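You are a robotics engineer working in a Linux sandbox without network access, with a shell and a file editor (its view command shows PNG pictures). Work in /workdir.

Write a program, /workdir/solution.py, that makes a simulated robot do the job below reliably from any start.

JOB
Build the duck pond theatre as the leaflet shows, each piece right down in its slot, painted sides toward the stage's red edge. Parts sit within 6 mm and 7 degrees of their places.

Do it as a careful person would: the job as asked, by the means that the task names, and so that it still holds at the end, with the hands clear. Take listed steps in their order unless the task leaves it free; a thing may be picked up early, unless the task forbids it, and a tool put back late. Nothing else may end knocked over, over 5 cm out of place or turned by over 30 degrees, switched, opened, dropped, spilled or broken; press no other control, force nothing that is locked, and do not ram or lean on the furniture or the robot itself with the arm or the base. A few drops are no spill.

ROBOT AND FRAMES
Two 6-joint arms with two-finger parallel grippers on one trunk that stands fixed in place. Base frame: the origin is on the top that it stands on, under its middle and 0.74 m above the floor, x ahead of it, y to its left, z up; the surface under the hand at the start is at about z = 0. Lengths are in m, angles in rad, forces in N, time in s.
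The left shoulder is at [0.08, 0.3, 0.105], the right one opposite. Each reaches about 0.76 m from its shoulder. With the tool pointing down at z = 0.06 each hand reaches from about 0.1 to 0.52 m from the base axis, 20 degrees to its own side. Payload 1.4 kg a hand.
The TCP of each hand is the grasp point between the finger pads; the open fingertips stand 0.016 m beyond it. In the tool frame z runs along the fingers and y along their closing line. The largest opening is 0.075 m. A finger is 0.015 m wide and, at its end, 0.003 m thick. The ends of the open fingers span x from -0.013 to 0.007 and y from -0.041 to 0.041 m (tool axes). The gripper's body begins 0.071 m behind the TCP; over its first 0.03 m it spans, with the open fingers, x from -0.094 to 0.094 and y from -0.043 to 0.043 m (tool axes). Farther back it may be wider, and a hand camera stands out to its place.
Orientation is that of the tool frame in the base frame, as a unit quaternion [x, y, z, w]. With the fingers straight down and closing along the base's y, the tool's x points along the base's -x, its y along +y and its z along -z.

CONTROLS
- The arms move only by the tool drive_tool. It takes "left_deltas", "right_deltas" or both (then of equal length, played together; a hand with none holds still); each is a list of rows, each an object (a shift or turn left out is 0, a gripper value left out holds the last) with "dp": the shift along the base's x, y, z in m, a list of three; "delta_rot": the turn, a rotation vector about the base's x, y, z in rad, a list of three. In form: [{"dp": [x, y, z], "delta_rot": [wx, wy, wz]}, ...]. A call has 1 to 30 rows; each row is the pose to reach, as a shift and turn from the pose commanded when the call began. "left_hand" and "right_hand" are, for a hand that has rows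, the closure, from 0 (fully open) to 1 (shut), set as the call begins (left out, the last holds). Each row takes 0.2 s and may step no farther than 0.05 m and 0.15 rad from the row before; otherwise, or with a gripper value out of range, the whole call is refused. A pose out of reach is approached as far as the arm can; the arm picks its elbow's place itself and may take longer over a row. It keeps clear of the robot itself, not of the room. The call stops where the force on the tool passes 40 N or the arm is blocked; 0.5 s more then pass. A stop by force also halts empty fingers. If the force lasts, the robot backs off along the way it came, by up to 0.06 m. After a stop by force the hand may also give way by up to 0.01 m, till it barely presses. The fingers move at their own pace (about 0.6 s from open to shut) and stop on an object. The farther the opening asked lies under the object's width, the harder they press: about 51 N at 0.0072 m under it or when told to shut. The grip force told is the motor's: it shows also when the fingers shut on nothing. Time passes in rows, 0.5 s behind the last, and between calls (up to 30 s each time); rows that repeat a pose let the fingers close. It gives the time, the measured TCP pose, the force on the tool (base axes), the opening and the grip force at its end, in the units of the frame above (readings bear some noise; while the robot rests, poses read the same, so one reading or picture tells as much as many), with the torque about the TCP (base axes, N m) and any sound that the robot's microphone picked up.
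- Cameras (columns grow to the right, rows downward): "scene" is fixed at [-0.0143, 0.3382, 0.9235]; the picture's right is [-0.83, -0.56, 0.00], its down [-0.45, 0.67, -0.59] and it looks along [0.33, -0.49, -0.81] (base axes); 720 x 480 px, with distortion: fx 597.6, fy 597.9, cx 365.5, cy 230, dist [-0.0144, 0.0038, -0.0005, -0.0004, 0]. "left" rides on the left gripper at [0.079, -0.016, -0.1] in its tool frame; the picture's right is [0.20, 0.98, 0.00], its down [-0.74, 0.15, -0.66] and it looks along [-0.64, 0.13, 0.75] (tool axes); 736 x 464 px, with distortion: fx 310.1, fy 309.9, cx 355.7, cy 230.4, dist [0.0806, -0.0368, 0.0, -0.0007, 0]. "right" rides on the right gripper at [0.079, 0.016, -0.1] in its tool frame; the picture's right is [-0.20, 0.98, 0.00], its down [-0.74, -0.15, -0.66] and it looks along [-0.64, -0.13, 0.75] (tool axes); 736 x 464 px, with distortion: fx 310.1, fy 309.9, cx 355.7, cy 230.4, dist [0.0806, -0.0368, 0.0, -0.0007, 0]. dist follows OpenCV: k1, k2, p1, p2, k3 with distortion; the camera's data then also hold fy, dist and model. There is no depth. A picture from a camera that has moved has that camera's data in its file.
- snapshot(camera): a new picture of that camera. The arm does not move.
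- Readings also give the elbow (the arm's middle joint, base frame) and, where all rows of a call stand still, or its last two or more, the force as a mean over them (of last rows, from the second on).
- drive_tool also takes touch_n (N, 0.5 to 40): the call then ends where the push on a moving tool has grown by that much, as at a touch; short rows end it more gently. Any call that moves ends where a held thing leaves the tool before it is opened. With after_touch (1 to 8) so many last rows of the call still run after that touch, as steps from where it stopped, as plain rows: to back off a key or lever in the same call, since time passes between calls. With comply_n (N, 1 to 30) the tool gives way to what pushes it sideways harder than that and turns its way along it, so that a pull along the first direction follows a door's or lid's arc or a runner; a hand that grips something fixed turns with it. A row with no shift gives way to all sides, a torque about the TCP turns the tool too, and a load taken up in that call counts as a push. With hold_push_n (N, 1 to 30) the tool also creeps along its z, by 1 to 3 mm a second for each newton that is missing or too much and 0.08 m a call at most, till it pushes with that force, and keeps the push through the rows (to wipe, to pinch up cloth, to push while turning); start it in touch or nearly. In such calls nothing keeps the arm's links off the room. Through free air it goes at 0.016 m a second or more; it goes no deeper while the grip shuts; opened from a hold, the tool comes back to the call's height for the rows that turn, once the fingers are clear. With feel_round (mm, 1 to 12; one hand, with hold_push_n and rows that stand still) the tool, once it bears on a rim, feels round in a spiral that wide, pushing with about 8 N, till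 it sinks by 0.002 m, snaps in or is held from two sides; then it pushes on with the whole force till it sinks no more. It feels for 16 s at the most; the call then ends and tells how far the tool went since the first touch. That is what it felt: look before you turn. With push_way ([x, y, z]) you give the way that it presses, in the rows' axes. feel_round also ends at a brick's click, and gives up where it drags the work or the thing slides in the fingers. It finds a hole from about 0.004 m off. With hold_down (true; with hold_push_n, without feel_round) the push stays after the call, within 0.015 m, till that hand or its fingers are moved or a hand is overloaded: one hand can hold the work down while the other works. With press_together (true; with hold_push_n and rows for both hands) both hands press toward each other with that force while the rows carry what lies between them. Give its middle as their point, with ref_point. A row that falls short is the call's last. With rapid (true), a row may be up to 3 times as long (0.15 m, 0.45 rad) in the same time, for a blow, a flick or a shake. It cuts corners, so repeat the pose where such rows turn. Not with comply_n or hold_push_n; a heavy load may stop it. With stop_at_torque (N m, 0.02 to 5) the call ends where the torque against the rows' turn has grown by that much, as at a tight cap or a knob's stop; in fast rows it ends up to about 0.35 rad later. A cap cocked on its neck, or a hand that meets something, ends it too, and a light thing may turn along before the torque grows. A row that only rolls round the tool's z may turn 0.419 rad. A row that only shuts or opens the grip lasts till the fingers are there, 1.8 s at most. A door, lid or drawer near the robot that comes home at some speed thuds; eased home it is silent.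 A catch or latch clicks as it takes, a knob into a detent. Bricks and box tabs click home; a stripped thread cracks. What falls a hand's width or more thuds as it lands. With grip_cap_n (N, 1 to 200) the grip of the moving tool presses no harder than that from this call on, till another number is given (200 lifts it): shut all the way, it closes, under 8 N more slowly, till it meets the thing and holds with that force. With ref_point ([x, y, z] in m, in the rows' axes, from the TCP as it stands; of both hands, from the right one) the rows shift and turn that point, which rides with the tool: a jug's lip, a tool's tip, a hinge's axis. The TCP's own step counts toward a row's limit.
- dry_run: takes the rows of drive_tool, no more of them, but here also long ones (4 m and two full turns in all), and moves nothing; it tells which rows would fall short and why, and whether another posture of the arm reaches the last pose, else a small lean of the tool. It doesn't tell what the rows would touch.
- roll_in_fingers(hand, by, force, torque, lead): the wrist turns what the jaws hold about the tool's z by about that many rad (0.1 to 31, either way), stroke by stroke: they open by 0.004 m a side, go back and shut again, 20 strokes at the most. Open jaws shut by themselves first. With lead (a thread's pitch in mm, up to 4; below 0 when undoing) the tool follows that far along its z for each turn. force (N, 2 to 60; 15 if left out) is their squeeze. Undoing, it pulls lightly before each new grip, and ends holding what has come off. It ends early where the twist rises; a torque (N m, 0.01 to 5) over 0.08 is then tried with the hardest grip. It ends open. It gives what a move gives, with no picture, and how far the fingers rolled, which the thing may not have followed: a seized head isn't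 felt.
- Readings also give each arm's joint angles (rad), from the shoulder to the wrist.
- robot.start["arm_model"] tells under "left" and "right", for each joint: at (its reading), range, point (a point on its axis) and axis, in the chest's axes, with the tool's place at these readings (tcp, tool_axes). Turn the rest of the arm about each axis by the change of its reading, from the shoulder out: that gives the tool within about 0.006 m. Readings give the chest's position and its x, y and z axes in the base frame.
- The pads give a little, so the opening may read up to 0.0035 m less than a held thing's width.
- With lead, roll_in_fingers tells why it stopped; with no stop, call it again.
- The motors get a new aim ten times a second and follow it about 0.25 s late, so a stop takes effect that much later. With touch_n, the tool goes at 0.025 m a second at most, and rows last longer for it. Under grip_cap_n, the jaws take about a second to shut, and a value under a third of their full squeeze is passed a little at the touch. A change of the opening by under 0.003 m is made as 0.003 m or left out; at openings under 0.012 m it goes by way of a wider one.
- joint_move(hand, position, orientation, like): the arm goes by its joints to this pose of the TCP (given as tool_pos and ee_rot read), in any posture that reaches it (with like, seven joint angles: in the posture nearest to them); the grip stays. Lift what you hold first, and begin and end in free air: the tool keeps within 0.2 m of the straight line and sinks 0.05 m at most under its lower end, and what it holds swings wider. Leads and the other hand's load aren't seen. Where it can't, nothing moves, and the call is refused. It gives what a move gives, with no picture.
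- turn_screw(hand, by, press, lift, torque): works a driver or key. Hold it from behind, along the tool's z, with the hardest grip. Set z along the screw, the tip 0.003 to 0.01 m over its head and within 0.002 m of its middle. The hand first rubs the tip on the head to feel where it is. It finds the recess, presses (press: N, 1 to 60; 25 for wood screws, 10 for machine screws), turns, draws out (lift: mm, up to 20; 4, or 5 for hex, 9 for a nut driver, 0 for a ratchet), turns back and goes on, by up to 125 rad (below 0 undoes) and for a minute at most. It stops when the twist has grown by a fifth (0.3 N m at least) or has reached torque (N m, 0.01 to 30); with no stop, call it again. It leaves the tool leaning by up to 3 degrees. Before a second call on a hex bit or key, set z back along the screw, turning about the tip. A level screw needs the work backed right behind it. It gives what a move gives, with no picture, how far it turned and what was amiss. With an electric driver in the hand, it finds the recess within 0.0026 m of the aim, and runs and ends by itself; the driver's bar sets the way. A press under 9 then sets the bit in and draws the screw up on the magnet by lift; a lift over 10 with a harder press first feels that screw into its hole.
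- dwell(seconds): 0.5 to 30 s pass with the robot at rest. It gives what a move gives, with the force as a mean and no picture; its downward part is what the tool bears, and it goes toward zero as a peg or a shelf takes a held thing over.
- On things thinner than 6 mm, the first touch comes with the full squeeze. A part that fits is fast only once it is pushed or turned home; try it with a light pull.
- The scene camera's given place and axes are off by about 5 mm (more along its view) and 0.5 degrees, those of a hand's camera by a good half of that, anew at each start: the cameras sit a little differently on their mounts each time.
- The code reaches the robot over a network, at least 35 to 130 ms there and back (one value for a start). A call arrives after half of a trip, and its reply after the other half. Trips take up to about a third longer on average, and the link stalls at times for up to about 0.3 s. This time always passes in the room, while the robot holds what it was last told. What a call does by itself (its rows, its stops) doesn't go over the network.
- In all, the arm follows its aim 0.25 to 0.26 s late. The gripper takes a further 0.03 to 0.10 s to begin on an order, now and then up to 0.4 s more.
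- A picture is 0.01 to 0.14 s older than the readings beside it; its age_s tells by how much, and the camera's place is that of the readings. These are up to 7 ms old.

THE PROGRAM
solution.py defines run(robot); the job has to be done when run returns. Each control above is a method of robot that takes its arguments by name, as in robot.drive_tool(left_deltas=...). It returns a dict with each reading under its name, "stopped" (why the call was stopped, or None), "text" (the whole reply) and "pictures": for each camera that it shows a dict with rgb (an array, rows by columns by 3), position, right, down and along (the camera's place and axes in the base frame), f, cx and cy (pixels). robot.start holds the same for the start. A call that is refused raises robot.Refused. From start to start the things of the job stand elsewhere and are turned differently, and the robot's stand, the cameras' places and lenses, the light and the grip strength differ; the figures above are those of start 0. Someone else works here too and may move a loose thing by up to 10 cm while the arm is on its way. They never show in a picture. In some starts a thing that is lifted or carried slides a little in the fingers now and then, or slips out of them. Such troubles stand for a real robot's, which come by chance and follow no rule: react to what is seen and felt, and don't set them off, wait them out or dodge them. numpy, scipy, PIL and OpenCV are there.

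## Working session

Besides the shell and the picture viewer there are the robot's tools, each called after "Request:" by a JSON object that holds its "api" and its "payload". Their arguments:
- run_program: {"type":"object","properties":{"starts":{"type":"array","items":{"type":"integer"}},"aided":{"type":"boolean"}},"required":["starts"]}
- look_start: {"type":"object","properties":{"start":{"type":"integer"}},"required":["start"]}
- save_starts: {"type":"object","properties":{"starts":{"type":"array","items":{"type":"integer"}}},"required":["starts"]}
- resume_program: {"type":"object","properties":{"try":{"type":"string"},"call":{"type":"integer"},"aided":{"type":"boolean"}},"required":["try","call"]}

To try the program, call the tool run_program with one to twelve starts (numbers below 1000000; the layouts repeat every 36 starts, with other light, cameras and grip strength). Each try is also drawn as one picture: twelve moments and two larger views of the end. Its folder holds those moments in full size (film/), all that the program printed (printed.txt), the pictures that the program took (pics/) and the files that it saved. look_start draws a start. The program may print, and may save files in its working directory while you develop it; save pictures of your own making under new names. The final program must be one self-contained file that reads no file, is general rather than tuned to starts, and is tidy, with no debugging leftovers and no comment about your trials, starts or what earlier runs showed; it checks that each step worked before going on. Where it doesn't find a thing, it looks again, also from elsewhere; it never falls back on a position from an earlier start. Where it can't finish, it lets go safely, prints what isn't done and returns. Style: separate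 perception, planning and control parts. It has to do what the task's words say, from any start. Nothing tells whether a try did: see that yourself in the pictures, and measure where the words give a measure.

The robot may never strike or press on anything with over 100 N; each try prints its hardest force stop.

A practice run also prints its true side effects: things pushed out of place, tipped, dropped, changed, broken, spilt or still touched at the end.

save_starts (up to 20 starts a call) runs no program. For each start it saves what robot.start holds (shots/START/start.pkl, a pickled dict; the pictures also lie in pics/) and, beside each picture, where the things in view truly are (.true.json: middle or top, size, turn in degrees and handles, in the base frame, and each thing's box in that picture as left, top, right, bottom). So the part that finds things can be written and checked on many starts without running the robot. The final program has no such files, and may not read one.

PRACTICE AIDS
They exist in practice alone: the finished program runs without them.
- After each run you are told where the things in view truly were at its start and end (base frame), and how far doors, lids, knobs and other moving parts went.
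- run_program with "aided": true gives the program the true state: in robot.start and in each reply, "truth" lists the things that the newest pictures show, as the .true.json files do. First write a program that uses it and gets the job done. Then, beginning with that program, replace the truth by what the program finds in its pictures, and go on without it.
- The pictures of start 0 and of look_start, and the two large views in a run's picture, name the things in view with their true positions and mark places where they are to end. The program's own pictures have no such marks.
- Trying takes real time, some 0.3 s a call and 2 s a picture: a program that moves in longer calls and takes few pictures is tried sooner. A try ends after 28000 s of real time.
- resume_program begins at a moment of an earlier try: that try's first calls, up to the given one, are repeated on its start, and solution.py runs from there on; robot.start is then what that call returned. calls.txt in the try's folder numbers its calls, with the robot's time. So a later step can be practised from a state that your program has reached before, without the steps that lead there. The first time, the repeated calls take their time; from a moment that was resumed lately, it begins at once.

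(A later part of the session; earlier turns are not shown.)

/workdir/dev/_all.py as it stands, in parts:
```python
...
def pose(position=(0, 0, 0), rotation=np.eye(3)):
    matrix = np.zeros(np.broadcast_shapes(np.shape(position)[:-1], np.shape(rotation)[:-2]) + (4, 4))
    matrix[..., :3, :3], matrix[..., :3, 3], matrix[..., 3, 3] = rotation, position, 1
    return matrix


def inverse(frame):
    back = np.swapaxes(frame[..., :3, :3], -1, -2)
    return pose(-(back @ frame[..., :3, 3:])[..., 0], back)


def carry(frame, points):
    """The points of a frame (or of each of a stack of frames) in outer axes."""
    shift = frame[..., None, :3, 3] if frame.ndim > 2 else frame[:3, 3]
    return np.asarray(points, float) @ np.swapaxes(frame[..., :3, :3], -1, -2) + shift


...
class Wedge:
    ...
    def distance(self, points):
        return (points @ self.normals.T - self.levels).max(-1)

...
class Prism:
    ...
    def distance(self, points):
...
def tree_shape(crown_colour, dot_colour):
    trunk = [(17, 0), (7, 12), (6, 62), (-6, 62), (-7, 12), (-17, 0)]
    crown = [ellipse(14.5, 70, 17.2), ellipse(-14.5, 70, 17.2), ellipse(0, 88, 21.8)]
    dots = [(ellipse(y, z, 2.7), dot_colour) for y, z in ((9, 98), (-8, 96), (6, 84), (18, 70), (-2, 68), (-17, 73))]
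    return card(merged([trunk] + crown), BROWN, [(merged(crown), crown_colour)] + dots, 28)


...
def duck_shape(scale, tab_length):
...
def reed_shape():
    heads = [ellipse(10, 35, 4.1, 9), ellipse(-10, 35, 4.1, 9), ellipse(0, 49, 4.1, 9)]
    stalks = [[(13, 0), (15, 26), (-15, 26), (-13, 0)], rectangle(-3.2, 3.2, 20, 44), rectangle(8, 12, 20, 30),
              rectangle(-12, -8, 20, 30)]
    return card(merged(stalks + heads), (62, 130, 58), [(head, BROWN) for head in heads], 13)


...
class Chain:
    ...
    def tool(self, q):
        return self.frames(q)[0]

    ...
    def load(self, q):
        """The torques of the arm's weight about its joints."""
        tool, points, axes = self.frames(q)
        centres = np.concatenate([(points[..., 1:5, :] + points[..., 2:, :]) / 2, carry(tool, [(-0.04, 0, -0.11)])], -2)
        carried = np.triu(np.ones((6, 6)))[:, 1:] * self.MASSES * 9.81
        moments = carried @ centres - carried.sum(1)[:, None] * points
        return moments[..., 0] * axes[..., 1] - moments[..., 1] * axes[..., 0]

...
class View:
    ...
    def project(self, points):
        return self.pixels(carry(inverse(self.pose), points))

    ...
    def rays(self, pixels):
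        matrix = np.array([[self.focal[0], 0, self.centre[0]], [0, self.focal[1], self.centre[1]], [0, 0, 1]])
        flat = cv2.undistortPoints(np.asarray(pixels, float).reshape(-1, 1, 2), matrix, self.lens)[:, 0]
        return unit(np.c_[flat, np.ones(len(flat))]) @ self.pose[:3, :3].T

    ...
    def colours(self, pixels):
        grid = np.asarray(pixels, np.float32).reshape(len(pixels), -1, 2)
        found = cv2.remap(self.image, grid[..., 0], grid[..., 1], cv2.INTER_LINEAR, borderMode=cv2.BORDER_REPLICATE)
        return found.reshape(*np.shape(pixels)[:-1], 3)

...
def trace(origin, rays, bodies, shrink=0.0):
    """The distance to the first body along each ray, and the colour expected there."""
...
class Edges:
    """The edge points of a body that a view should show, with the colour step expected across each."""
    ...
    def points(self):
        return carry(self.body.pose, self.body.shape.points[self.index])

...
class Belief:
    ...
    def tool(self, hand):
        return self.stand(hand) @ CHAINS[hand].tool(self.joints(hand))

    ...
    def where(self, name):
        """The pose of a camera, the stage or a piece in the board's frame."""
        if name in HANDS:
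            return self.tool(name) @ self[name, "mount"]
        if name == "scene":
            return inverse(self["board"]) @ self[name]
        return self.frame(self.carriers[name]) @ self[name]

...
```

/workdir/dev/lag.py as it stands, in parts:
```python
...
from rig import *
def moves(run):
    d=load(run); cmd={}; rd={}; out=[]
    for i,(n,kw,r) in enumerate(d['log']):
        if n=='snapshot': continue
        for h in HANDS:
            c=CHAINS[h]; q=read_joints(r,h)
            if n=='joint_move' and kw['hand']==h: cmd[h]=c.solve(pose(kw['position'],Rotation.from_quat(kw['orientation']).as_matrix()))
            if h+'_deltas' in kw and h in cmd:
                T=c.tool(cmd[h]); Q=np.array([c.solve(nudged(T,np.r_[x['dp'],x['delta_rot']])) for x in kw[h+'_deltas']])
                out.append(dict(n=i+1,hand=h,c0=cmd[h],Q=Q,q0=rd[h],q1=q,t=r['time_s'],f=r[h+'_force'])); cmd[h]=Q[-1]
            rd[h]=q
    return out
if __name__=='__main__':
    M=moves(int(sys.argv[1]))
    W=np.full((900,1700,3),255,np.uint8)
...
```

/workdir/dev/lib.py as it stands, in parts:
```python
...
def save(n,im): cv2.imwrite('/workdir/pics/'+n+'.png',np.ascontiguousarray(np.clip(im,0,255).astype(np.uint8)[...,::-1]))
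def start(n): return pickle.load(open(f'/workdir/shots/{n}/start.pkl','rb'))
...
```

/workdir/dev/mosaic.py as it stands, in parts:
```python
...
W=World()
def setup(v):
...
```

```bash
cd /workdir; sed -i 's/def moves(run):/def moves(run,st="*"):/; s/d=load(run);/d=load(run,st);/; s/M=moves(int(sys.argv\[1\]))/M=moves(int(sys.argv[1]),sys.argv[2])/' dev/lag.py; python dev/lag.py 13 9; cp pics/a.png pics/b.png; python dev/lag.py 13 8; cat > dev/t21.py <<'E'
import sys; sys.path.insert(0,'/workdir/dev')
from lag import *
M=moves(int(sys.argv[1]),sys.argv[2]); a,b=int(sys.argv[3]),int(sys.argv[4])
f=lambda x:' '.join('%5.1f'%v for v in x*1000)
for m in M:
    if a<=m['n']<=b: print(m['n'],m['hand'][0],len(m['Q']),'lag0',f(m['c0']-m['q0']),'| first',f(m['Q'][0]-m['q0']),'| last',f(m['Q'][-1]-m['q0']),'| moved',f(m['q1']-m['q0']),'| lag',f(m['Q'][-1]-m['q1']))
E
python dev/t21.py 13 9 350 371;python dev/t21.py 13 9 439 457; python dev/t21.py 13 9 761 793
```

```text
350 r 8 lag0  -3.0  19.7   2.7  12.1  12.5  -9.3 | first  10.6 -22.6  20.5 -17.5   9.5  -9.3 | last  13.3 -53.5 179.9 -149.5  14.1  -9.3 | moved   5.9 -20.6 159.7 -132.2  -0.1  -0.1 | lag   7.4 -33.0  20.2 -17.2  14.2  -9.2
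353 r 7 lag0   7.4 -33.0  20.2 -17.2  14.2  -9.2 | first   7.4 -51.4  20.2 -17.2  14.2  16.6 | last   7.4   7.4  20.2 -17.2  14.2 -10.5 | moved   3.0 -14.4  25.5 -16.1   2.4  -1.3 | lag   4.4  21.8  -5.3  -1.1  11.8  -9.2
354 r 7 lag0   4.4  21.8  -5.3  -1.1  11.8  -9.2 | first  10.1 -51.8  -5.3  16.2  11.8  -9.2 | last -11.4   9.0  -5.3 -18.9  11.8  -9.2 | moved  -6.9 -11.3   1.0 -11.8   0.1  -1.3 | lag  -4.5  20.3  -6.3  -7.1  11.7  -7.9
355 r 7 lag0  -4.5  20.3  -6.3  -7.1  11.7  -7.9 | first  -4.5  20.3  -6.3 -17.9  11.7 -15.6 | last  -4.5  20.3  -6.3  15.5  11.7  14.6 | moved  -0.2   2.6   1.5   2.9   4.0   3.3 | lag  -4.3  17.7  -7.8  12.6   7.7  11.3
356 r 7 lag0  -4.3  17.7  -7.8  12.6   7.7  11.3 | first  -8.2 -44.3  -7.8 -17.8   7.7 -15.6 | last  14.1  16.6  -7.8  13.6   7.7  13.9 | moved   7.8  10.2 -11.5  13.2  -0.9   4.8 | lag   6.2   6.4   3.7   0.4   8.6   9.1
357 r 7 lag0   6.2   6.4   3.7   0.4   8.6   9.1 | first   6.2 -48.8   3.7   0.4   8.6  16.5 | last   6.2   7.5   3.7   0.4   8.6 -16.4 | moved   1.9  -6.4   0.2   1.3  -0.1  -6.7 | lag   4.4  13.8   3.5  -0.9   8.7  -9.7
358 r 7 lag0   4.4  13.8   3.5  -0.9   8.7  -9.7 | first  10.0  13.8   3.5  13.6   8.7 -16.2 | last -12.5  13.8   3.5 -13.8   8.7  14.4 | moved  -7.1   1.8  -0.9   1.2   0.7   2.3 | lag  -5.4  12.1   4.4 -15.1   8.0  12.2
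359 r 6 lag0  -5.4  12.1   4.4 -15.1   8.0  12.2 | first  -2.2   4.8  14.8 -11.3   3.2   4.9 | last  -2.2   4.8  53.3 -45.2   3.2   4.9 | moved   1.8  -9.3  30.0 -22.1  -0.6   1.3 | lag  -3.9  14.1  23.3 -23.2   3.8   3.6
360 r 6 lag0  -3.9  14.1  23.3 -23.2   3.8   3.6 | first  -7.5  15.0  18.1 -14.5 -10.1   3.6 | last  -8.4  23.5  28.3 -32.6 -11.4   3.6 | moved  -1.4  -3.2   5.3  -4.4  -2.2   0.2 | lag  -7.1  26.6  23.0 -28.2  -9.2   3.4
361 r 4 lag0  -7.1  26.6  23.0 -28.2  -9.2   3.4 | first  -5.9  18.1 -22.0  12.8  -9.2   3.4 | last  -7.0  32.7 -60.2  38.6  -9.2   3.4 | moved  -0.7  19.9 -50.7  30.0   0.2  -0.4 | lag  -6.2  12.8  -9.5   8.6  -9.4   3.8
364 r 7 lag0  -6.2  12.8  -9.5   8.6  -9.4   3.8 | first  -6.2 -41.0  -9.5 -20.5  -9.4 -16.2 | last  -6.2  16.7  -9.5   9.7  -9.4  14.6 | moved  -1.7  -4.0  -3.3   0.0  -1.1   0.8 | lag  -4.6  20.7  -6.2   9.7  -8.2  13.8
365 r 7 lag0  -4.6  20.7  -6.2   9.7  -8.2  13.8 | first  -8.7 -41.0  -6.2 -20.5  -8.2  13.8 | last  13.1  27.0  -6.2  13.9  -8.2  13.8 | moved  11.2  17.2  -6.8   6.9   0.7   8.9 | lag   1.8   9.8   0.6   6.9  -8.9   4.9
366 r 7 lag0   1.8   9.8   0.6   6.9  -8.9   4.9 | first -14.6 -44.4   0.6 -20.4  -8.9 -18.5 | last -14.6   9.8   0.6  10.5  -8.9 -18.5 | moved  -7.7  -7.4   0.1  -2.4  -0.4  -6.5 | lag  -6.9  17.2   0.5  12.9  -8.5 -11.9
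367 r 7 lag0  -6.9  17.2   0.5  12.9  -8.5 -11.9 | first   7.2  17.2 -21.1  12.9  -8.5  19.5 | last  -8.2  17.2  24.2  12.9  -8.5 -13.8 | moved   0.2   3.7  15.3   4.1  -0.4   4.3 | lag  -8.4  13.5   8.9   8.8  -8.1 -18.0
368 r 4 lag0  -8.4  13.5   8.9   8.8  -8.1 -18.0 | first  -8.1 -27.8  13.0 -15.7  -8.1 -16.8 | last -10.2 -37.1  15.0 -25.0  -8.1 -23.2 | moved  -5.3 -12.6   7.7 -19.9  -2.1 -16.3 | lag  -4.9 -24.5   7.3  -5.1  -6.1  -6.9
369 r 7 lag0  -4.9 -24.5   7.3  -5.1  -6.1  -6.9 | first  -9.5 -42.9   7.3 -15.8  -6.1  21.6 | last  10.6  12.8   7.3  15.1  -6.1  21.6 | moved   4.8  -9.5   9.7  -0.1   0.6  11.9 | lag   5.7  22.3  -2.4  15.2  -6.6   9.7
370 r 6 lag0   5.7  22.3  -2.4  15.2  -6.6   9.7 | first   2.3   8.9   6.8  -6.6  -2.7   3.9 | last   2.3   8.9  47.5 -42.5  -2.7   3.9 | moved   0.5  -2.2  30.7 -27.1   1.8   2.6 | lag   1.8  11.1  16.8 -15.4  -4.5   1.3
371 r 5 lag0   1.8  11.1  16.8 -15.4  -4.5   1.3 | first   5.1  20.6  16.8  -9.0  -4.5 -12.6 | last   7.3  29.7  16.8 -14.8  -4.5 -16.9 | moved   2.5   0.3  -0.3   1.1   0.1  -1.9 | lag   4.8  29.5  17.1 -15.9  -4.5 -15.0
439 l 7 lag0  -2.0  22.0 -20.1   7.0 -10.9   9.9 | first  10.7 -22.7  18.7 -20.2 -10.9   9.5 | last  14.0 -39.8 128.7 -125.4 -10.9  13.5 | moved   7.5 -16.6 122.8 -113.1  -2.4   6.8 | lag   6.5 -23.3   5.9 -12.3  -8.5   6.7
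442 l 7 lag0   6.5 -23.3   5.9 -12.3  -8.5   6.7 | first   6.5 -23.3 -30.6 -12.3  -8.5 -16.2 | last   6.5 -23.3   1.7 -12.3  -8.5  10.4 | moved   3.1  -0.6   0.6  -7.1  -0.8  -0.2 | lag   3.4 -22.6   1.1  -5.2  -7.7  10.5
443 l 7 lag0   3.4 -22.6   1.1  -5.2  -7.7  10.5 | first   3.4 -43.6   1.1  -5.2  18.8  21.8 | last   3.4  15.0   1.1  -5.2  18.8  21.8 | moved  -0.5  -3.7   2.1  -1.7   9.9  14.5 | lag   3.9  18.8  -1.0  -3.5   8.8   7.2
444 l 6 lag0   3.9  18.8  -1.0  -3.5   8.8   7.2 | first   1.5   7.5   1.5 -10.7   3.5   2.9 | last   1.5   7.5  33.3 -40.1   3.5   2.9 | moved  -1.1  -0.5  13.4 -19.3  -0.2  -0.8 | lag   2.6   8.0  19.9 -20.7   3.8   3.7
445 l 6 lag0   2.6   8.0  19.9 -20.7   3.8   3.7 | first  -8.8   8.0   5.9 -14.4  -9.9 -11.7 | last -10.2   8.0  31.0 -29.3 -16.3 -24.4 | moved  -5.7  -8.0  15.6 -12.2  -8.0 -11.2 | lag  -4.5  16.0  15.4 -17.1  -8.4 -13.2
446 l 4 lag0  -4.5  16.0  15.4 -17.1  -8.4 -13.2 | first  -4.5  21.3 -21.3  21.5  -8.4 -10.2 | last  -4.5  29.7 -53.3  55.7  -8.4 -13.6 | moved  -2.1   1.5 -22.4  38.0  -3.5  -4.4 | lag  -2.4  28.2 -30.9  17.7  -4.8  -9.2
447 l 7 lag0  -2.4  28.2 -30.9  17.7  -4.8  -9.2 | first  -2.4  28.2 -30.9 -24.5  -4.8 -16.1 | last  -2.4  28.2 -30.9 -24.5  -4.8  12.0 | moved   0.1  10.2 -23.4  -6.2  -0.2  -3.1 | lag  -2.5  18.0  -7.5 -18.3  -4.6  15.1
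450 l 4 lag0  -2.5  18.0  -7.5 -18.3  -4.6  15.1 | first  11.9  18.0   5.6  18.1  10.6  13.7 | last  14.3  18.0  11.6  26.9  16.7  18.9 | moved   7.8   0.3  -0.2  20.1  10.6   7.5 | lag   6.5  17.7  11.8   6.8   6.0  11.4
451 l 7 lag0   6.5  17.7  11.8   6.8   6.0  11.4 | first  -8.4 -38.7 -32.4   6.8   6.0  11.4 | last   8.2  25.3   0.3   6.8   6.0  11.4 | moved  -0.0   0.3  12.1   0.3  -1.3   2.4 | lag   8.2  25.0 -11.8   6.5   7.3   8.9
452 l 4 lag0   8.2  25.0 -11.8   6.5   7.3   8.9 | first   8.2  25.0 -19.1 -18.1  -9.8 -11.7 | last   8.2  25.0 -22.5 -25.5 -11.2 -14.4 | moved   1.7   0.8  -1.0 -17.5  -0.8  -7.9 | lag   6.5  24.2 -21.6  -8.0 -10.4  -6.5
453 l 7 lag0   6.5  24.2 -21.6  -8.0 -10.4  -6.5 | first   6.5 -41.9 -21.6 -21.7 -10.4  18.6 | last   6.5  19.4 -21.6  17.0 -10.4  -9.4 | moved   1.3   2.3  -6.6   6.9  -6.4  -4.2 | lag   5.2  17.1 -15.0  10.1  -4.1  -5.2
454 l 7 lag0   5.2  17.1 -15.0  10.1  -4.1  -5.2 | first -14.3  17.1 -15.0 -21.6  -4.1  -5.2 | last -14.3  17.1 -15.0  14.7  -4.1  -5.2 | moved -10.0  -0.7  -4.7  -1.1   0.8   0.4 | lag  -4.3  17.8 -10.3  15.8  -4.9  -5.6
455 l 7 lag0  -4.3  17.8 -10.3  15.8  -4.9  -5.6 | first  -4.3  17.8 -10.3 -21.7  -4.9 -13.0 | last  -4.3  17.8 -10.3  22.7  -4.9  19.0 | moved  -0.2  -0.1  -0.1  16.4   0.0  12.8 | lag  -4.1  17.8 -10.3   6.3  -5.0   6.2
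456 l 6 lag0  -4.1  17.8 -10.3   6.3  -5.0   6.2 | first  -1.6   7.1  -3.3  -8.7  -2.0   2.5 | last  -1.6   7.1  35.9 -44.5  -2.0   2.5 | moved   0.1   0.6  24.1 -30.4   1.5  -0.5 | lag  -1.7   6.6  11.8 -14.1  -3.5   3.0
457 l 5 lag0  -1.7   6.6  11.8 -14.1  -3.5   3.0 | first  12.9 -23.1   2.1 -13.8   7.6  -8.1 | last  15.2 -28.0  27.6 -35.9  10.2 -11.8 | moved   6.0  -1.2  15.8 -17.1   1.6  -1.9 | lag   9.2 -26.8  11.8 -18.8   8.6  -9.9
761 r 8 lag0   6.2 -21.6   1.5  12.9  11.6  -5.9 | first   5.3  21.0  19.4 -13.2   9.4  12.1 | last  14.1  49.5  89.8 -86.2  29.0  15.3 | moved   7.9  32.0  82.6 -80.9  16.2   4.3 | lag   6.2  17.5   7.2  -5.3  12.8  11.0
764 r 7 lag0   6.2  17.5   7.2  -5.3  12.8  11.0 | first   6.2 -39.7   7.2  15.6  12.8  17.6 | last   6.2  12.0   7.2 -11.0  12.8 -13.6 | moved   0.7  -4.4   7.8  -9.5   3.1   0.5 | lag   5.5  16.3  -0.6  -1.5   9.7 -14.1
765 r 7 lag0   5.5  16.3  -0.6  -1.5   9.7 -14.1 | first  -7.3 -41.3  -0.6  -1.5   9.7  17.6 | last   6.9   8.9  -0.6  -1.5   9.7 -17.0 | moved  -0.2  -8.5   0.0   0.4  -0.9  -7.0 | lag   7.0  17.3  -0.7  -2.0  10.5  -9.9
766 r 6 lag0   7.0  17.3  -0.7  -2.0  10.5  -9.9 | first   2.8   6.9   8.7  -2.2   4.2  -4.0 | last   2.8   6.9  48.5 -38.3   4.2  -4.0 | moved  -0.3  -1.7  19.3  -8.6  -1.2  -1.0 | lag   3.1   8.6  29.2 -29.6   5.4  -3.0
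767 r 6 lag0   3.1   8.6  29.2 -29.6   5.4  -3.0 | first   6.9  18.0  11.9  -5.2  11.2  12.8 | last   7.9  29.0  20.3 -25.1  13.0  18.6 | moved   1.1   1.2  -0.8   0.1   3.1   5.9 | lag   6.8  27.8  21.2 -25.2  10.0  12.8
768 r 4 lag0   6.8  27.8  21.2 -25.2  10.0  12.8 | first   6.8  20.3 -21.1  13.7  10.0  11.1 | last   6.8  32.1 -53.4  33.4  10.0  12.4 | moved   0.6  15.9 -33.3  20.7   1.4   3.2 | lag   6.2  16.2 -20.1  12.6   8.6   9.3
771 r 6 lag0   6.2  16.2 -20.1  12.6   8.6   9.3 | first   2.5   6.5   8.7  -2.0   3.4   3.7 | last   2.5   6.5  41.6 -31.8   3.4   3.7 | moved  -0.1  -3.2  14.8  -7.3  -1.0  -0.1 | lag   2.6   9.6  26.8 -24.5   4.4   3.8
772 r 6 lag0   2.6   9.6  26.8 -24.5   4.4   3.8 | first   6.7   9.6  13.1  -5.9   4.4 -12.3 | last   7.7   9.6  38.2 -36.3   4.4 -14.0 | moved   0.1  -6.8   9.4  -7.9  -1.7  -1.8 | lag   7.6  16.5  28.8 -28.4   6.1 -12.2
773 r 7 lag0   7.6  16.5  28.8 -28.4   6.1 -12.2 | first   7.6 -33.1 -44.4  27.5 -17.9  17.6 | last   7.6  23.5 -44.4  27.5  12.3 -12.7 | moved   1.6   1.2 -20.9  17.4   1.3  -4.5 | lag   6.0  22.3 -23.4  10.1  11.0  -8.2
776 r 7 lag0   6.0  22.3 -23.4  10.1  11.0  -8.2 | first -12.8 -33.0 -23.4 -10.9  11.0  -8.2 | last -12.8  23.0 -23.4 -10.9  11.0  -8.2 | moved  -8.5   3.4  -2.0  -9.5   2.2   1.3 | lag  -4.3  19.6 -21.5  -1.4   8.8  -9.6
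777 r 7 lag0  -4.3  19.6 -21.5  -1.4   8.8  -9.6 | first  -4.3  19.6 -21.5  -9.1   8.8 -16.0 | last  -4.3  19.6 -21.5  14.2   8.8  16.8 | moved  -1.1   0.6  -0.8  -2.1  -1.6   6.6 | lag  -3.2  19.1 -20.7  16.3  10.4  10.2
778 r 7 lag0  -3.2  19.1 -20.7  16.3  10.4  10.2 | first  -3.2  19.1 -20.7  -9.2  10.4  10.2 | last  -3.2  19.1 -20.7  20.2  10.4  10.2 | moved   0.0   3.6  -0.5   7.8   1.2   3.9 | lag  -3.2  15.5 -20.2  12.3   9.3   6.3
779 r 7 lag0  -3.2  15.5 -20.2  12.3   9.3   6.3 | first  -7.6 -36.8 -20.2  12.3   9.3 -23.7 | last  13.4  16.1 -20.2  12.3   9.3 -23.7 | moved   7.9  -6.4  -3.3   2.3   0.2 -13.6 | lag   5.5  22.5 -16.9  10.1   9.0 -10.1
780 r 6 lag0   5.5  22.5 -16.9  10.1   9.0 -10.1 | first   2.2   9.0   8.7  -0.7   3.6  -4.0 | last   2.2   9.0  56.8 -44.1   3.6  -4.0 | moved   0.7  -5.5  32.3 -18.4   0.8   1.1 | lag   1.5  14.5  24.5 -25.7   2.8  -5.2
781 r 6 lag0   1.5  14.5  24.5 -25.7   2.8  -5.2 | first   6.0  21.9  12.4  -4.0   2.8  11.9 | last   6.7  29.0  27.3 -28.1   2.8  16.6 | moved   2.1   0.4   0.4   0.2   3.2   7.6 | lag   4.6  28.6  26.9 -28.3  -0.4   8.9
782 r 4 lag0   4.6  28.6  26.9 -28.3  -0.4   8.9 | first  -9.4  23.7 -27.9  16.9 -12.0 -11.7 | last -10.7  32.8 -55.5  32.9 -14.6 -13.1 | moved  -6.3  17.8 -39.8  23.4  -1.9  -2.3 | lag  -4.4  15.0 -15.7   9.6 -12.8 -10.8
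785 r 7 lag0  -4.4  15.0 -15.7   9.6 -12.8 -10.8 | first  -7.9  15.0 -15.7   9.6 -12.8 -16.5 | last  13.9  15.0 -15.7   9.6 -12.8  17.8 | moved   7.7   2.2  -3.6   1.4  -1.9   5.7 | lag   6.2  12.8 -12.1   8.1 -10.9  12.1
786 r 6 lag0   6.2  12.8 -12.1   8.1 -10.9  12.1 | first   2.5   5.1   8.7  -0.6  -4.3   4.8 | last   2.5   5.1  44.7 -32.9  -4.3   4.8 | moved   0.4  -5.4  20.7 -12.0   2.0  -0.5 | lag   2.0  10.6  24.0 -21.0  -6.4   5.4
787 r 6 lag0   2.0  10.6  24.0 -21.0  -6.4   5.4 | first  -9.4 -18.9  13.6  -4.7  -6.4 -11.3 | last -11.1 -24.3  46.3 -39.0  -6.4 -13.7 | moved  -5.6 -22.6  31.4 -24.9  -1.5  -2.1 | lag  -5.5  -1.7  14.9 -14.1  -4.8 -11.6
788 r 7 lag0  -5.5  -1.7  14.9 -14.1  -4.8 -11.6 | first   9.7  33.0 -55.8  37.5  -4.8  18.2 | last  -6.6  33.0 -55.8  37.5  -4.8 -12.3 | moved   0.6  19.4 -39.9  29.1   0.7   3.2 | lag  -7.2  13.6 -15.9   8.4  -5.5 -15.6
791 r 7 lag0  -7.2  13.6 -15.9   8.4  -5.5 -15.6 | first   9.7  13.6 -15.9  16.2  -5.5  18.2 | last  -7.4  13.6 -15.9  -6.5  -5.5 -16.0 | moved  -0.0  -0.2  -0.2  -0.9  -0.8  -1.5 | lag  -7.4  13.8 -15.7  -5.6  -4.7 -14.5
792 r 7 lag0  -7.4  13.8 -15.7  -5.6  -4.7 -14.5 | first   9.7  13.8 -15.7  16.2  -4.7 -14.5 | last  -9.0  13.8 -15.7  -7.4  -4.7 -14.5 | moved  -1.5   2.7  -5.2   0.5   0.1  -4.6 | lag  -7.5  11.1 -10.5  -7.9  -4.8  -9.9
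793 r 6 lag0  -7.5  11.1 -10.5  -7.9  -4.8  -9.9 | first  -3.0   4.4   8.7  -4.8  -1.9  -3.9 | last  -3.0   4.4  45.6 -38.0  -1.9  -3.9 | moved   1.1  -0.2  38.2 -30.2   5.0   0.9 | lag  -4.1   4.7   7.3  -7.8  -6.9  -4.9
```

```bash
cd /workdir; cat > dev/t22.py <<'E'
import sys; sys.path.insert(0,'/workdir/dev')
from lag import *
M=moves(13,0); m=M[-1]; print(m['Q']); print(m['q1']); print([CHAINS['left'].tool(q)[:3,3] for q in m['Q'][-8:]])
print(load(13,0)['log'][-1][2])
M=moves(13,9); m=[m for m in M if m['n']==557][0]; print(m['Q']); print(m['q1'])
E
python dev/t22.py; cat runs/013_start0/calls.txt | cut -c1-200; python - <<'E'
import pickle
s=pickle.load(open('/workdir/shots/0/start.pkl','rb'))
for j in s['arm_model']['left']['joints']: print(j)
E
```

```text
[[ 0.0133  0.4135  1.208   1.4749  1.5533  0.0219]
 [ 0.0191  0.3577  1.2357  1.4342  1.5479  0.0279]
 [ 0.024   0.2818  1.2624  1.3745  1.545   0.0318]
 [ 0.029   0.2059  1.2891  1.315   1.542   0.0357]
 [ 0.0339  0.1302  1.3158  1.2554  1.5391  0.0395]
 [ 0.0389  0.0545  1.3425  1.196   1.5362  0.0434]
 [ 0.0438 -0.0212  1.3692  1.1367  1.5333  0.0472]
 [ 0.0487 -0.0967  1.396   1.0776  1.5305  0.0511]
 [ 0.0487 -0.0967  1.396   1.0776  1.5305  0.0511]
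 [ 0.0487 -0.0967  1.396   1.0776  1.5305  0.0511]
 [-0.0191 -0.1291  1.3472  1.1094  1.5494  0.0608]
 [-0.0554 -0.1505  1.3321  1.1105  1.5512  0.0673]
 [-0.0914 -0.1718  1.3171  1.1117  1.5529  0.0737]
 [-0.1276 -0.1931  1.3021  1.1128  1.5546  0.0801]
 [-0.1639 -0.2145  1.287   1.1139  1.5563  0.0866]
 [-0.2019 -0.2368  1.2712  1.1151  1.5581  0.0933]
 [-0.247  -0.2633  1.2525  1.1165  1.5603  0.1014]
 [-0.3043 -0.297   1.2288  1.1182  1.563   0.1115]
 [-0.37   -0.3355  1.2016  1.1203  1.5661  0.1232]
 [-0.4365 -0.3745  1.174   1.1223  1.5693  0.135 ]
 [-0.504  -0.414   1.1461  1.1244  1.5725  0.147 ]
 [-0.5725 -0.4541  1.1178  1.1265  1.5757  0.1592]
 [-0.6422 -0.4963  1.0891  1.1286  1.579   0.1716]
 [-0.7129 -0.5398  1.0599  1.1307  1.5823  0.1841]
 [-0.7848 -0.5841  1.0302  1.1329  1.5857  0.1969]
 [ 2.2838 -0.2367  1.0857  3.9279  1.5524 -2.9317]
 [ 2.21   -0.1726  1.0811  3.9421  1.5489 -2.9186]
 [ 2.1378 -0.1101  1.0772  3.9554  1.5455 -2.9058]
 [ 2.0694 -0.0509  1.0741  3.9675  1.5423 -2.8936]
 [ 2.0694 -0.0509  1.0741  3.9675  1.5423 -2.8936]]
[-0.6293 -0.5777  1.0274  1.1185  1.7273  0.1846]
[array([0.2338, 0.4223, 0.495 ]), array([0.2078, 0.4197, 0.5116]), array([0.1818, 0.413 , 0.527 ]), array([0.1564, 0.4021, 0.5411]), array([0.1323, 0.3871, 0.5537]), array([0.111 , 0.3688, 0.5642]), array([0.0932, 0.3484, 0.5725]), array([0.0932, 0.3484, 0.5725])]
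{'stopped': None, 'time_s': 11.2, 'left_tool_pos': [0.1851, 0.4134, 0.5304], 'left_ee_rot': [-0.329, 0.625, 0.209, 0.676], 'left_force': [0.2, 0.0, -2.1], 'left_moment': [0.08, -0.02, -0.02], 'left_finger_gap': 0.0749, 'left_gripper_force': 0.0, 'left_joint angles': [-0.63, -0.578, 0.0, 1.028, 1.119, 1.728, 0.185], 'left_elbow': [-0.04, 0.2269, 0.3257], 'left hand out of reach, approached as far as the arm can': "row 26 (row 26: the arm can't take that pose from this posture; short by 0.03 m and 0.105 rad)", 'right_tool_pos': [0.2294, -0.6131, 0.1167], 'right_ee_rot': [0.009, 1.0, -0.002, -0.005], 'right_force': [-0.7, -0.9, 0.4], 'right_moment': [0.02, -0.02, 0.02], 'right_finger_gap': 0.0749, 'right_gripper_force': 0.0, 'right_joint angles': [-0.969, 0.421, 0.0, 1.347, 1.375, 1.581, -0.951], 'right_elbow': [0.133, -0.4048, 0.3461], "left joints allow a turn about the tool's z of": [0.0, 0.0], 'chest position': [0.0001, -0.0001, 0.1048], 'chest axes': [[1.0, 0.0, 0.0], [0.0, 1.0, 0.0], [0.0, 0.0, 1.0]]}
[[-0.6709 -0.3998  1.498   1.1591  1.5569 -0.0104]
 [-0.5844 -0.4449  1.5354  1.1748  1.5485  0.048 ]
 [-0.4952 -0.4915  1.5741  1.1909  1.5398  0.1083]
 [-0.4029 -0.5396  1.6141  1.2075  1.5308  0.1706]
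 [-0.3073 -0.5895  1.6556  1.2248  1.5215  0.2351]
 [-0.2083 -0.6413  1.6985  1.2427  1.5118  0.302 ]
 [-0.1054 -0.6959  1.7431  1.2612  1.5018  0.3714]
 [ 0.0016 -0.7532  1.7895  1.2805  1.4913  0.4436]
 [ 0.1131 -0.8129  1.8378  1.3007  1.4805  0.5189]
 [ 0.2295 -0.8752  1.8882  1.3217  1.4691  0.5975]
 [ 0.3511 -0.9403  1.9409  1.3436  1.4573  0.6796]
 [ 0.4784 -1.0084  1.9961  1.3666  1.4449  0.7655]
 [ 0.612  -1.0798  2.054   1.3907  1.4319  0.8557]
 [-2.39   -0.8046  2.1495  2.5622  1.7233 -2.1916]
 [-2.39   -0.8046  2.1495  2.5622  1.7233 -2.1916]
 [-2.39   -0.8046  2.1495  2.5622  1.7233 -2.1916]
 [ 0.7312 -1.0692  2.166   1.3365  1.458   1.0172]
 [ 0.7257 -1.0021  2.2153  1.2909  1.4781  1.0816]
 [ 0.7202 -0.9352  2.2646  1.2456  1.4983  1.1459]
 [ 0.7146 -0.8678  2.3143  1.2001  1.5185  1.2105]
 [ 0.71   -0.8114  2.3557  1.1622  1.5354  1.2644]
 [ 0.7066 -0.77    2.3859  1.1346  1.5477  1.3036]
 [ 0.7036 -0.7321  2.4133  1.1097  1.5588  1.3391]
 [ 0.7005 -0.694   2.4408  1.0846  1.57    1.3747]
 [ 0.7005 -0.694   2.4408  1.0846  1.57    1.3747]
 [ 0.7005 -0.694   2.4408  1.0846  1.57    1.3747]
 [ 0.6329 -0.7126  2.4905  1.0106  1.498   1.2939]
 [ 0.5607 -0.7241  2.5437  0.9314  1.4401  1.2278]
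 [ 0.5607 -0.7241  2.5437  0.9314  1.4401  1.2278]
 [ 0.5607 -0.7241  2.5437  0.9314  1.4401  1.2278]]
[ 0.4224 -1.108   2.08    1.4349  1.2538  0.7035]
1 0.3 s snapshot
2 1.8 s snapshot
3 3.0 s joint_move
4 3.0 s snapshot
5 4.7 s drive_tool
6 11.2 s drive_toolTraceback (most recent call last):
  File "<stdin>", line 3, in <module>
KeyError: 'joints'
```

```bash
cd /workdir; cat dev/ed.py; cat > dev/t23.py <<'E'
import sys; sys.path.insert(0,'/workdir/dev')
from mosaic import *
Edges.LEAST_STEP=8
out=[]; rng=np.random.default_rng(0)
for run,st in [(13,1),(13,8),(13,9)]:
    by={}
    for v in load(run,st)['views']:
        if v['tools'] is not None and v['camera']!='scene' and 'stage' in v['targets'] and (v['n'] not in by or len(v['targets'])>=len(by[v['n']]['targets'])): by[v['n']]=v
    for v in by.values():
        if rng.random()<0.3: continue
        view,scene=setup(v); fingers=scene[-4:]
        for nm in v['targets']:
            body=W.board if nm is None else W.stage if nm=='stage' else W.pieces[nm]
            e=Edges(view,body,scene,4.0 if nm not in(None,'stage') else 25.0)
            if len(e)<5: continue
            P=e.points(); px=view.project(P); eye=view.pose[:3,3]
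            exp=np.stack([trace(eye,view.rays(px+o*e.normals),scene)[1] for o in (-2.4,-1.3,-0.6,0.6,1.3,2.4)],1)
            offs=np.arange(-9,9.01,0.5); line=px[:,None]+offs[:,None]*e.normals[:,None]; along=np.c_[e.normals[:,1],-e.normals[:,0]][:,None]
            prof=sum(view.colours(line+s*along) for s in(-1,0,1))/3
            df=np.min([f.shape.distance(carry(inverse(f.pose),P)) for f in fingers],0)
            out.append(dict(st=st,n=v['n'],name=nm,own=v['carriers'].get(nm)==v['camera'],exp=exp.astype(np.uint8),prof=prof.astype(np.float16),df=df))
pickle.dump(out,open('/workdir/dev/profiles.pkl','wb')); print(len(out),sum(len(o['df']) for o in out))
E
time python dev/t23.py
```

```text
def sub(f,a,b,new):
    f='/workdir/src/'+f; s=open(f).read(); i=s.index(a); j=s.index(b,i+1) if b else len(s); open(f,'w').write(s[:i]+new+s[j:])
def rep(f,a,b):
    f='/workdir/src/'+f; s=open(f).read(); assert s.count(a)==1,(s.count(a),a); open(f,'w').write(s.replace(a,b))
1166 142563
real	0m37.634s
user	0m37.317s
sys	0m0.214s
```

```bash
cd /workdir; cat > dev/t24.py <<'E'
import pickle,numpy as np,collections
np.set_printoptions(precision=2,suppress=True,linewidth=180)
D=pickle.load(open('/workdir/dev/profiles.pkl','rb'))
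exp=np.concatenate([d['exp'] for d in D]).astype(np.float32); prof=np.concatenate([d['prof'] for d in D]).astype(np.float32); df=np.concatenate([d['df'] for d in D])
gid=np.concatenate([np.full(len(d['df']),i) for i,d in enumerate(D)]); piece=np.array([d['name'] not in(None,'stage') for d in D])[gid]
offs=np.arange(-9,9.01,0.5); norm=lambda x:np.linalg.norm(x,axis=-1)
steps=prof[:,3:]+prof[:,2:-1]-prof[:,1:-2]-prof[:,:-3]; level=(prof[:,3:]+prof[:,2:-1]+prof[:,1:-2]+prof[:,:-3])/4; sizes=norm(steps)
def peaks(response):
    b,h,a=response[:,:-2],response[:,1:-1],response[:,2:]
    return (h>=b)&(h>a)&(b>0)&(a>0),offs[2:-3]+0.25+0.25*(b-a)/np.minimum(b-2*h+a,-1e-6)
def old():
    e=exp[:,4]-exp[:,1]; H=norm(e); m=np.einsum('nkc,nc->nk',steps,e/(H[:,None]+1e-6)); r=np.where(m>0.45*sizes,np.sqrt(np.abs(m)*sizes),0)
    pk,pl=peaks(r); return np.where(pk,np.clip((r[:,1:-1]-8)/(0.35*H[:,None]+10),0,1),0),pl,(H>22)*1.0
def rel(step,lev,k,c): 
    r=step/(lev+c); return r-(1-k)*r.mean(-1,keepdims=True)
def new(k=0.3,c=25,th=0.5,d0=0.02,wide=(0,1,0),a=0.3):
    w=np.array(wide,np.float32)/sum(wide); A=np.einsum('nkc,k->nc',exp[:,3:],w); B=np.einsum('nkc,k->nc',exp[:,2::-1],w)
    e=rel(A-B,(A+B)/2,k,c); H=norm(e); d=rel(steps,level,k,c); S=norm(d); cos=np.einsum('nkc,nc->nk',d,e)/(S*H[:,None]+1e-9)
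    r=np.where(cos>th,np.sqrt(np.abs(cos))*norm(rel(steps,level.mean(1,keepdims=True),max(k,0.5),c)),0); pk,pl=peaks(r)
    return np.where(pk,np.clip((S[:,1:-1]-d0)/(a*H[:,None]+0.03),0,1),0),pl,H
def hits(s,pl,o): return ((s>0.25)&(np.abs(pl-o)<1)).any(1)
def report(tag,s,pl,w):
    h=hits(s,pl,0); f=np.mean([hits(s,pl,o) for o in(-6,-4,-2.5,2.5,4,6)],0)
    n=np.bincount(gid,w); sh=np.bincount(gid,w*h)/(n+1e-9); fs=np.bincount(gid,w*f)/(n+1e-9); isP=np.bincount(gid,piece)>0; ok=isP&(n>20)
    near=(s>0.25)&(np.abs(pl)<1)&(w[:,None]>0.5)
    print('%-28s pieces n=%d true pct1,5,25,50'%(tag,ok.sum()),np.percentile(sh[ok],[1,5,25,50]),'false 50,95',np.percentile(fs[ok],[50,95]),'| others',np.percentile(sh[~isP&(n>15)],[1,5,50]),np.percentile(fs[~isP&(n>15)],[50]),'rms %.3f'%np.sqrt((pl[near]**2).mean()))
    return h,f
if __name__=='__main__':
    report('old',*old())
    for kw in [{},dict(k=0.5),dict(k=0.2),dict(th=0.3),dict(th=0.65),dict(wide=(1,1,1)),dict(wide=(1,1,0)),dict(c=10),dict(d0=0.01),dict(a=0.15)]:
        s,pl,H=new(**kw); report(str(kw),s,pl,(H>0.15)*1.0)
    s,pl,H=new(); h,f=report('',s,pl,(H>0.15)*1.0)
    A,B=exp[:,4],exp[:,1]; r=(A-B)/((A+B)/2+25); L=np.abs(r.mean(1)); C=norm(r-r.mean(1,keepdims=True))
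    print('rows chroma, cols lum')
    cb=[0,0.05,0.1,0.15,0.25,0.4,0.6,3]; lb=[0,0.1,0.2,0.4,0.7,3]
    for c0,c1 in zip(cb,cb[1:]): print(c0,'  '.join('%.2f/%.2f(%5d)'%(h[m].mean() if m.any() else 0,f[m].mean() if m.any() else 0,m.sum()) for l0,l1 in zip(lb,lb[1:]) for m in [piece&(C>=c0)&(C<c1)&(L>=l0)&(L<l1)]))
    for a,b in zip([-1,0.001,0.002,0.004,0.008,0.016],[0.001,0.002,0.004,0.008,0.016,1]): print('finger',b,[('%.2f'%h[m].mean(),m.sum()) for m in [piece&(df>a)&(df<=b)&(H>0.15)&x for x in (C<0.15,C>0.15)]])
    br=prof[:,15:22].max((1,2))
    for a,b in zip([0,30,50,70,100,150],[30,50,70,100,150,300]): print('bright',b,[('%.2f'%h[m].mean(),m.sum()) for m in [piece&(br>a)&(br<=b)&(H>0.15)&x for x in (C<0.15,C>0.15)]])
    crowd=np.maximum(norm(exp[:,3]-exp[:,4])+norm(exp[:,2]-exp[:,1]),0)>20; crowd2=(norm(exp[:,5]-exp[:,4])+norm(exp[:,0]-exp[:,1]))>20
    for nm,m in (('clean',~crowd&~crowd2),('2.4',~crowd&crowd2),('1.3',crowd)): m=m&piece&(H>0.15); print(nm,h[m].mean(),m.sum())
E
time python dev/t24.py
```

```text
old                          pieces n=444 true pct1,5,25,50 [0.24 0.34 0.54 0.68] false 50,95 [0.04 0.09] | others [0.59 0.69 0.85] [0.03] rms 0.319
{}                           pieces n=443 true pct1,5,25,50 [0.25 0.38 0.6  0.73] false 50,95 [0.03 0.08] | others [0.55 0.65 0.88] [0.02] rms 0.323
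{'k': 0.5}                   pieces n=444 true pct1,5,25,50 [0.27 0.37 0.58 0.7 ] false 50,95 [0.04 0.09] | others [0.56 0.63 0.87] [0.03] rms 0.326
{'k': 0.2}                   pieces n=443 true pct1,5,25,50 [0.26 0.38 0.62 0.75] false 50,95 [0.03 0.08] | others [0.57 0.67 0.88] [0.02] rms 0.326
{'th': 0.3}                  pieces n=443 true pct1,5,25,50 [0.29 0.42 0.65 0.78] false 50,95 [0.04 0.09] | others [0.59 0.68 0.92] [0.03] rms 0.329
{'th': 0.65}                 pieces n=443 true pct1,5,25,50 [0.22 0.32 0.53 0.67] false 50,95 [0.02 0.07] | others [0.5  0.59 0.84] [0.02] rms 0.321
{'wide': (1, 1, 1)}          pieces n=443 true pct1,5,25,50 [0.23 0.37 0.61 0.73] false 50,95 [0.03 0.08] | others [0.55 0.68 0.88] [0.02] rms 0.326
{'wide': (1, 1, 0)}          pieces n=443 true pct1,5,25,50 [0.22 0.36 0.6  0.73] false 50,95 [0.03 0.08] | others [0.55 0.71 0.89] [0.02] rms 0.323
{'c': 10}                    pieces n=444 true pct1,5,25,50 [0.22 0.38 0.59 0.72] false 50,95 [0.04 0.08] | others [0.55 0.64 0.87] [0.02] rms 0.326
{'d0': 0.01}                 pieces n=443 true pct1,5,25,50 [0.25 0.38 0.6  0.73] false 50,95 [0.04 0.09] | others [0.55 0.65 0.88] [0.03] rms 0.324
{'a': 0.15}                  pieces n=443 true pct1,5,25,50 [0.25 0.38 0.6  0.73] false 50,95 [0.04 0.09] | others [0.55 0.65 0.88] [0.03] rms 0.324
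                             pieces n=443 true pct1,5,25,50 [0.25 0.38 0.6  0.73] false 50,95 [0.03 0.08] | others [0.55 0.65 0.88] [0.02] rms 0.323
rows chroma, cols lum
0 0.56/0.12(  462)  0.70/0.11( 2119)  0.43/0.10( 3472)  0.57/0.04( 1612)  0.49/0.04( 4183)
0.05 0.36/0.08( 1675)  0.86/0.04(  969)  0.74/0.04( 1893)  0.78/0.02(  156)  0.89/0.01(  122)
0.1 0.68/0.07(  209)  0.00/0.17(    1)  0.74/0.09(   31)  0.86/0.05( 1867)  0.85/0.10(   33)
0.15 0.37/0.02( 1709)  0.68/0.02( 1291)  0.70/0.03( 1914)  0.73/0.03( 2293)  0.74/0.04(  788)
0.25 0.56/0.04( 7272)  0.78/0.02( 6833)  0.74/0.03( 4024)  0.83/0.03( 2380)  0.87/0.03(  797)
0.4 0.71/0.02( 2992)  0.73/0.02( 3348)  0.80/0.02( 2867)  0.87/0.03( 8654)  0.86/0.02( 2667)
0.6 0.82/0.02( 1718)  0.82/0.02( 1611)  0.70/0.02( 5557)  0.84/0.04( 8140)  0.81/0.03( 1070)
finger 0.001 [('0.18', np.int64(1926)), ('0.46', np.int64(707))]
finger 0.002 [('0.37', np.int64(561)), ('0.41', np.int64(949))]
finger 0.004 [('0.60', np.int64(1310)), ('0.65', np.int64(1707))]
finger 0.008 [('0.58', np.int64(1627)), ('0.70', np.int64(6228))]
finger 0.016 [('0.62', np.int64(1321)), ('0.75', np.int64(8642))]
finger 1 [('0.76', np.int64(4981)), ('0.77', np.int64(49692))]
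bright 30 [('0.08', np.int64(471)), ('0.47', np.int64(78))]
bright 50 [('0.14', np.int64(1328)), ('0.33', np.int64(446))]
bright 70 [('0.40', np.int64(1151)), ('0.44', np.int64(1010))]
bright 100 [('0.50', np.int64(1348)), ('0.54', np.int64(2771))]
bright 150 [('0.56', np.int64(2805)), ('0.71', np.int64(13170))]
bright 300 [('0.86', np.int64(4623)), ('0.79', np.int64(50450))]
clean 0.7605859295927568 54341
2.4 0.7055525164113785 14624
1.3 0.6054650945161895 10686
real	0m8.909s
user	0m7.960s
sys	0m0.978s
```

```bash
cd /workdir; cat > dev/t25.py <<'E'
import sys; sys.path.insert(0,'/workdir/dev')
from lib import *
# residuals of the duck outline against the mosaic, by "yellow/orange-ness"
for nm,shape in (('mother_duck',duck_shape(1,30)),('first_duckling',duck_shape(0.583,18)),('left_reed',reed_shape()),('apple_tree',tree_shape((0,0,0),(0,0,0)))):
    raw,hi,res=pickle.load(open('/workdir/pics/mosaic_%s.pkl'%nm,'rb')); f=raw.astype(np.float32); s=shape.solids[0]
    ch=f/(f.sum(2,keepdims=True)+30); g=np.linalg.norm(np.concatenate(np.gradient(cv2.GaussianBlur(ch,(0,0),2),axis=(0,1)),2),axis=2)
    im=np.clip(g/np.percentile(g,98)*255,0,255).astype(np.uint8); im=cv2.cvtColor(255-im,cv2.COLOR_GRAY2RGB)
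    for o in [s.outline]+s.decals: cv2.polylines(im,[np.round((hi-o)/res*16).astype(np.int32)],True,(255,0,0),1,cv2.LINE_AA,4)
    globals().setdefault('I',[]).append(im)
H=max(i.shape[0] for i in I); save('a',np.hstack([np.pad(i,((0,H-i.shape[0]),(0,4),(0,0))) for i in I[:3]]))
E
python dev/t25.py
```

```text
(no output)
```

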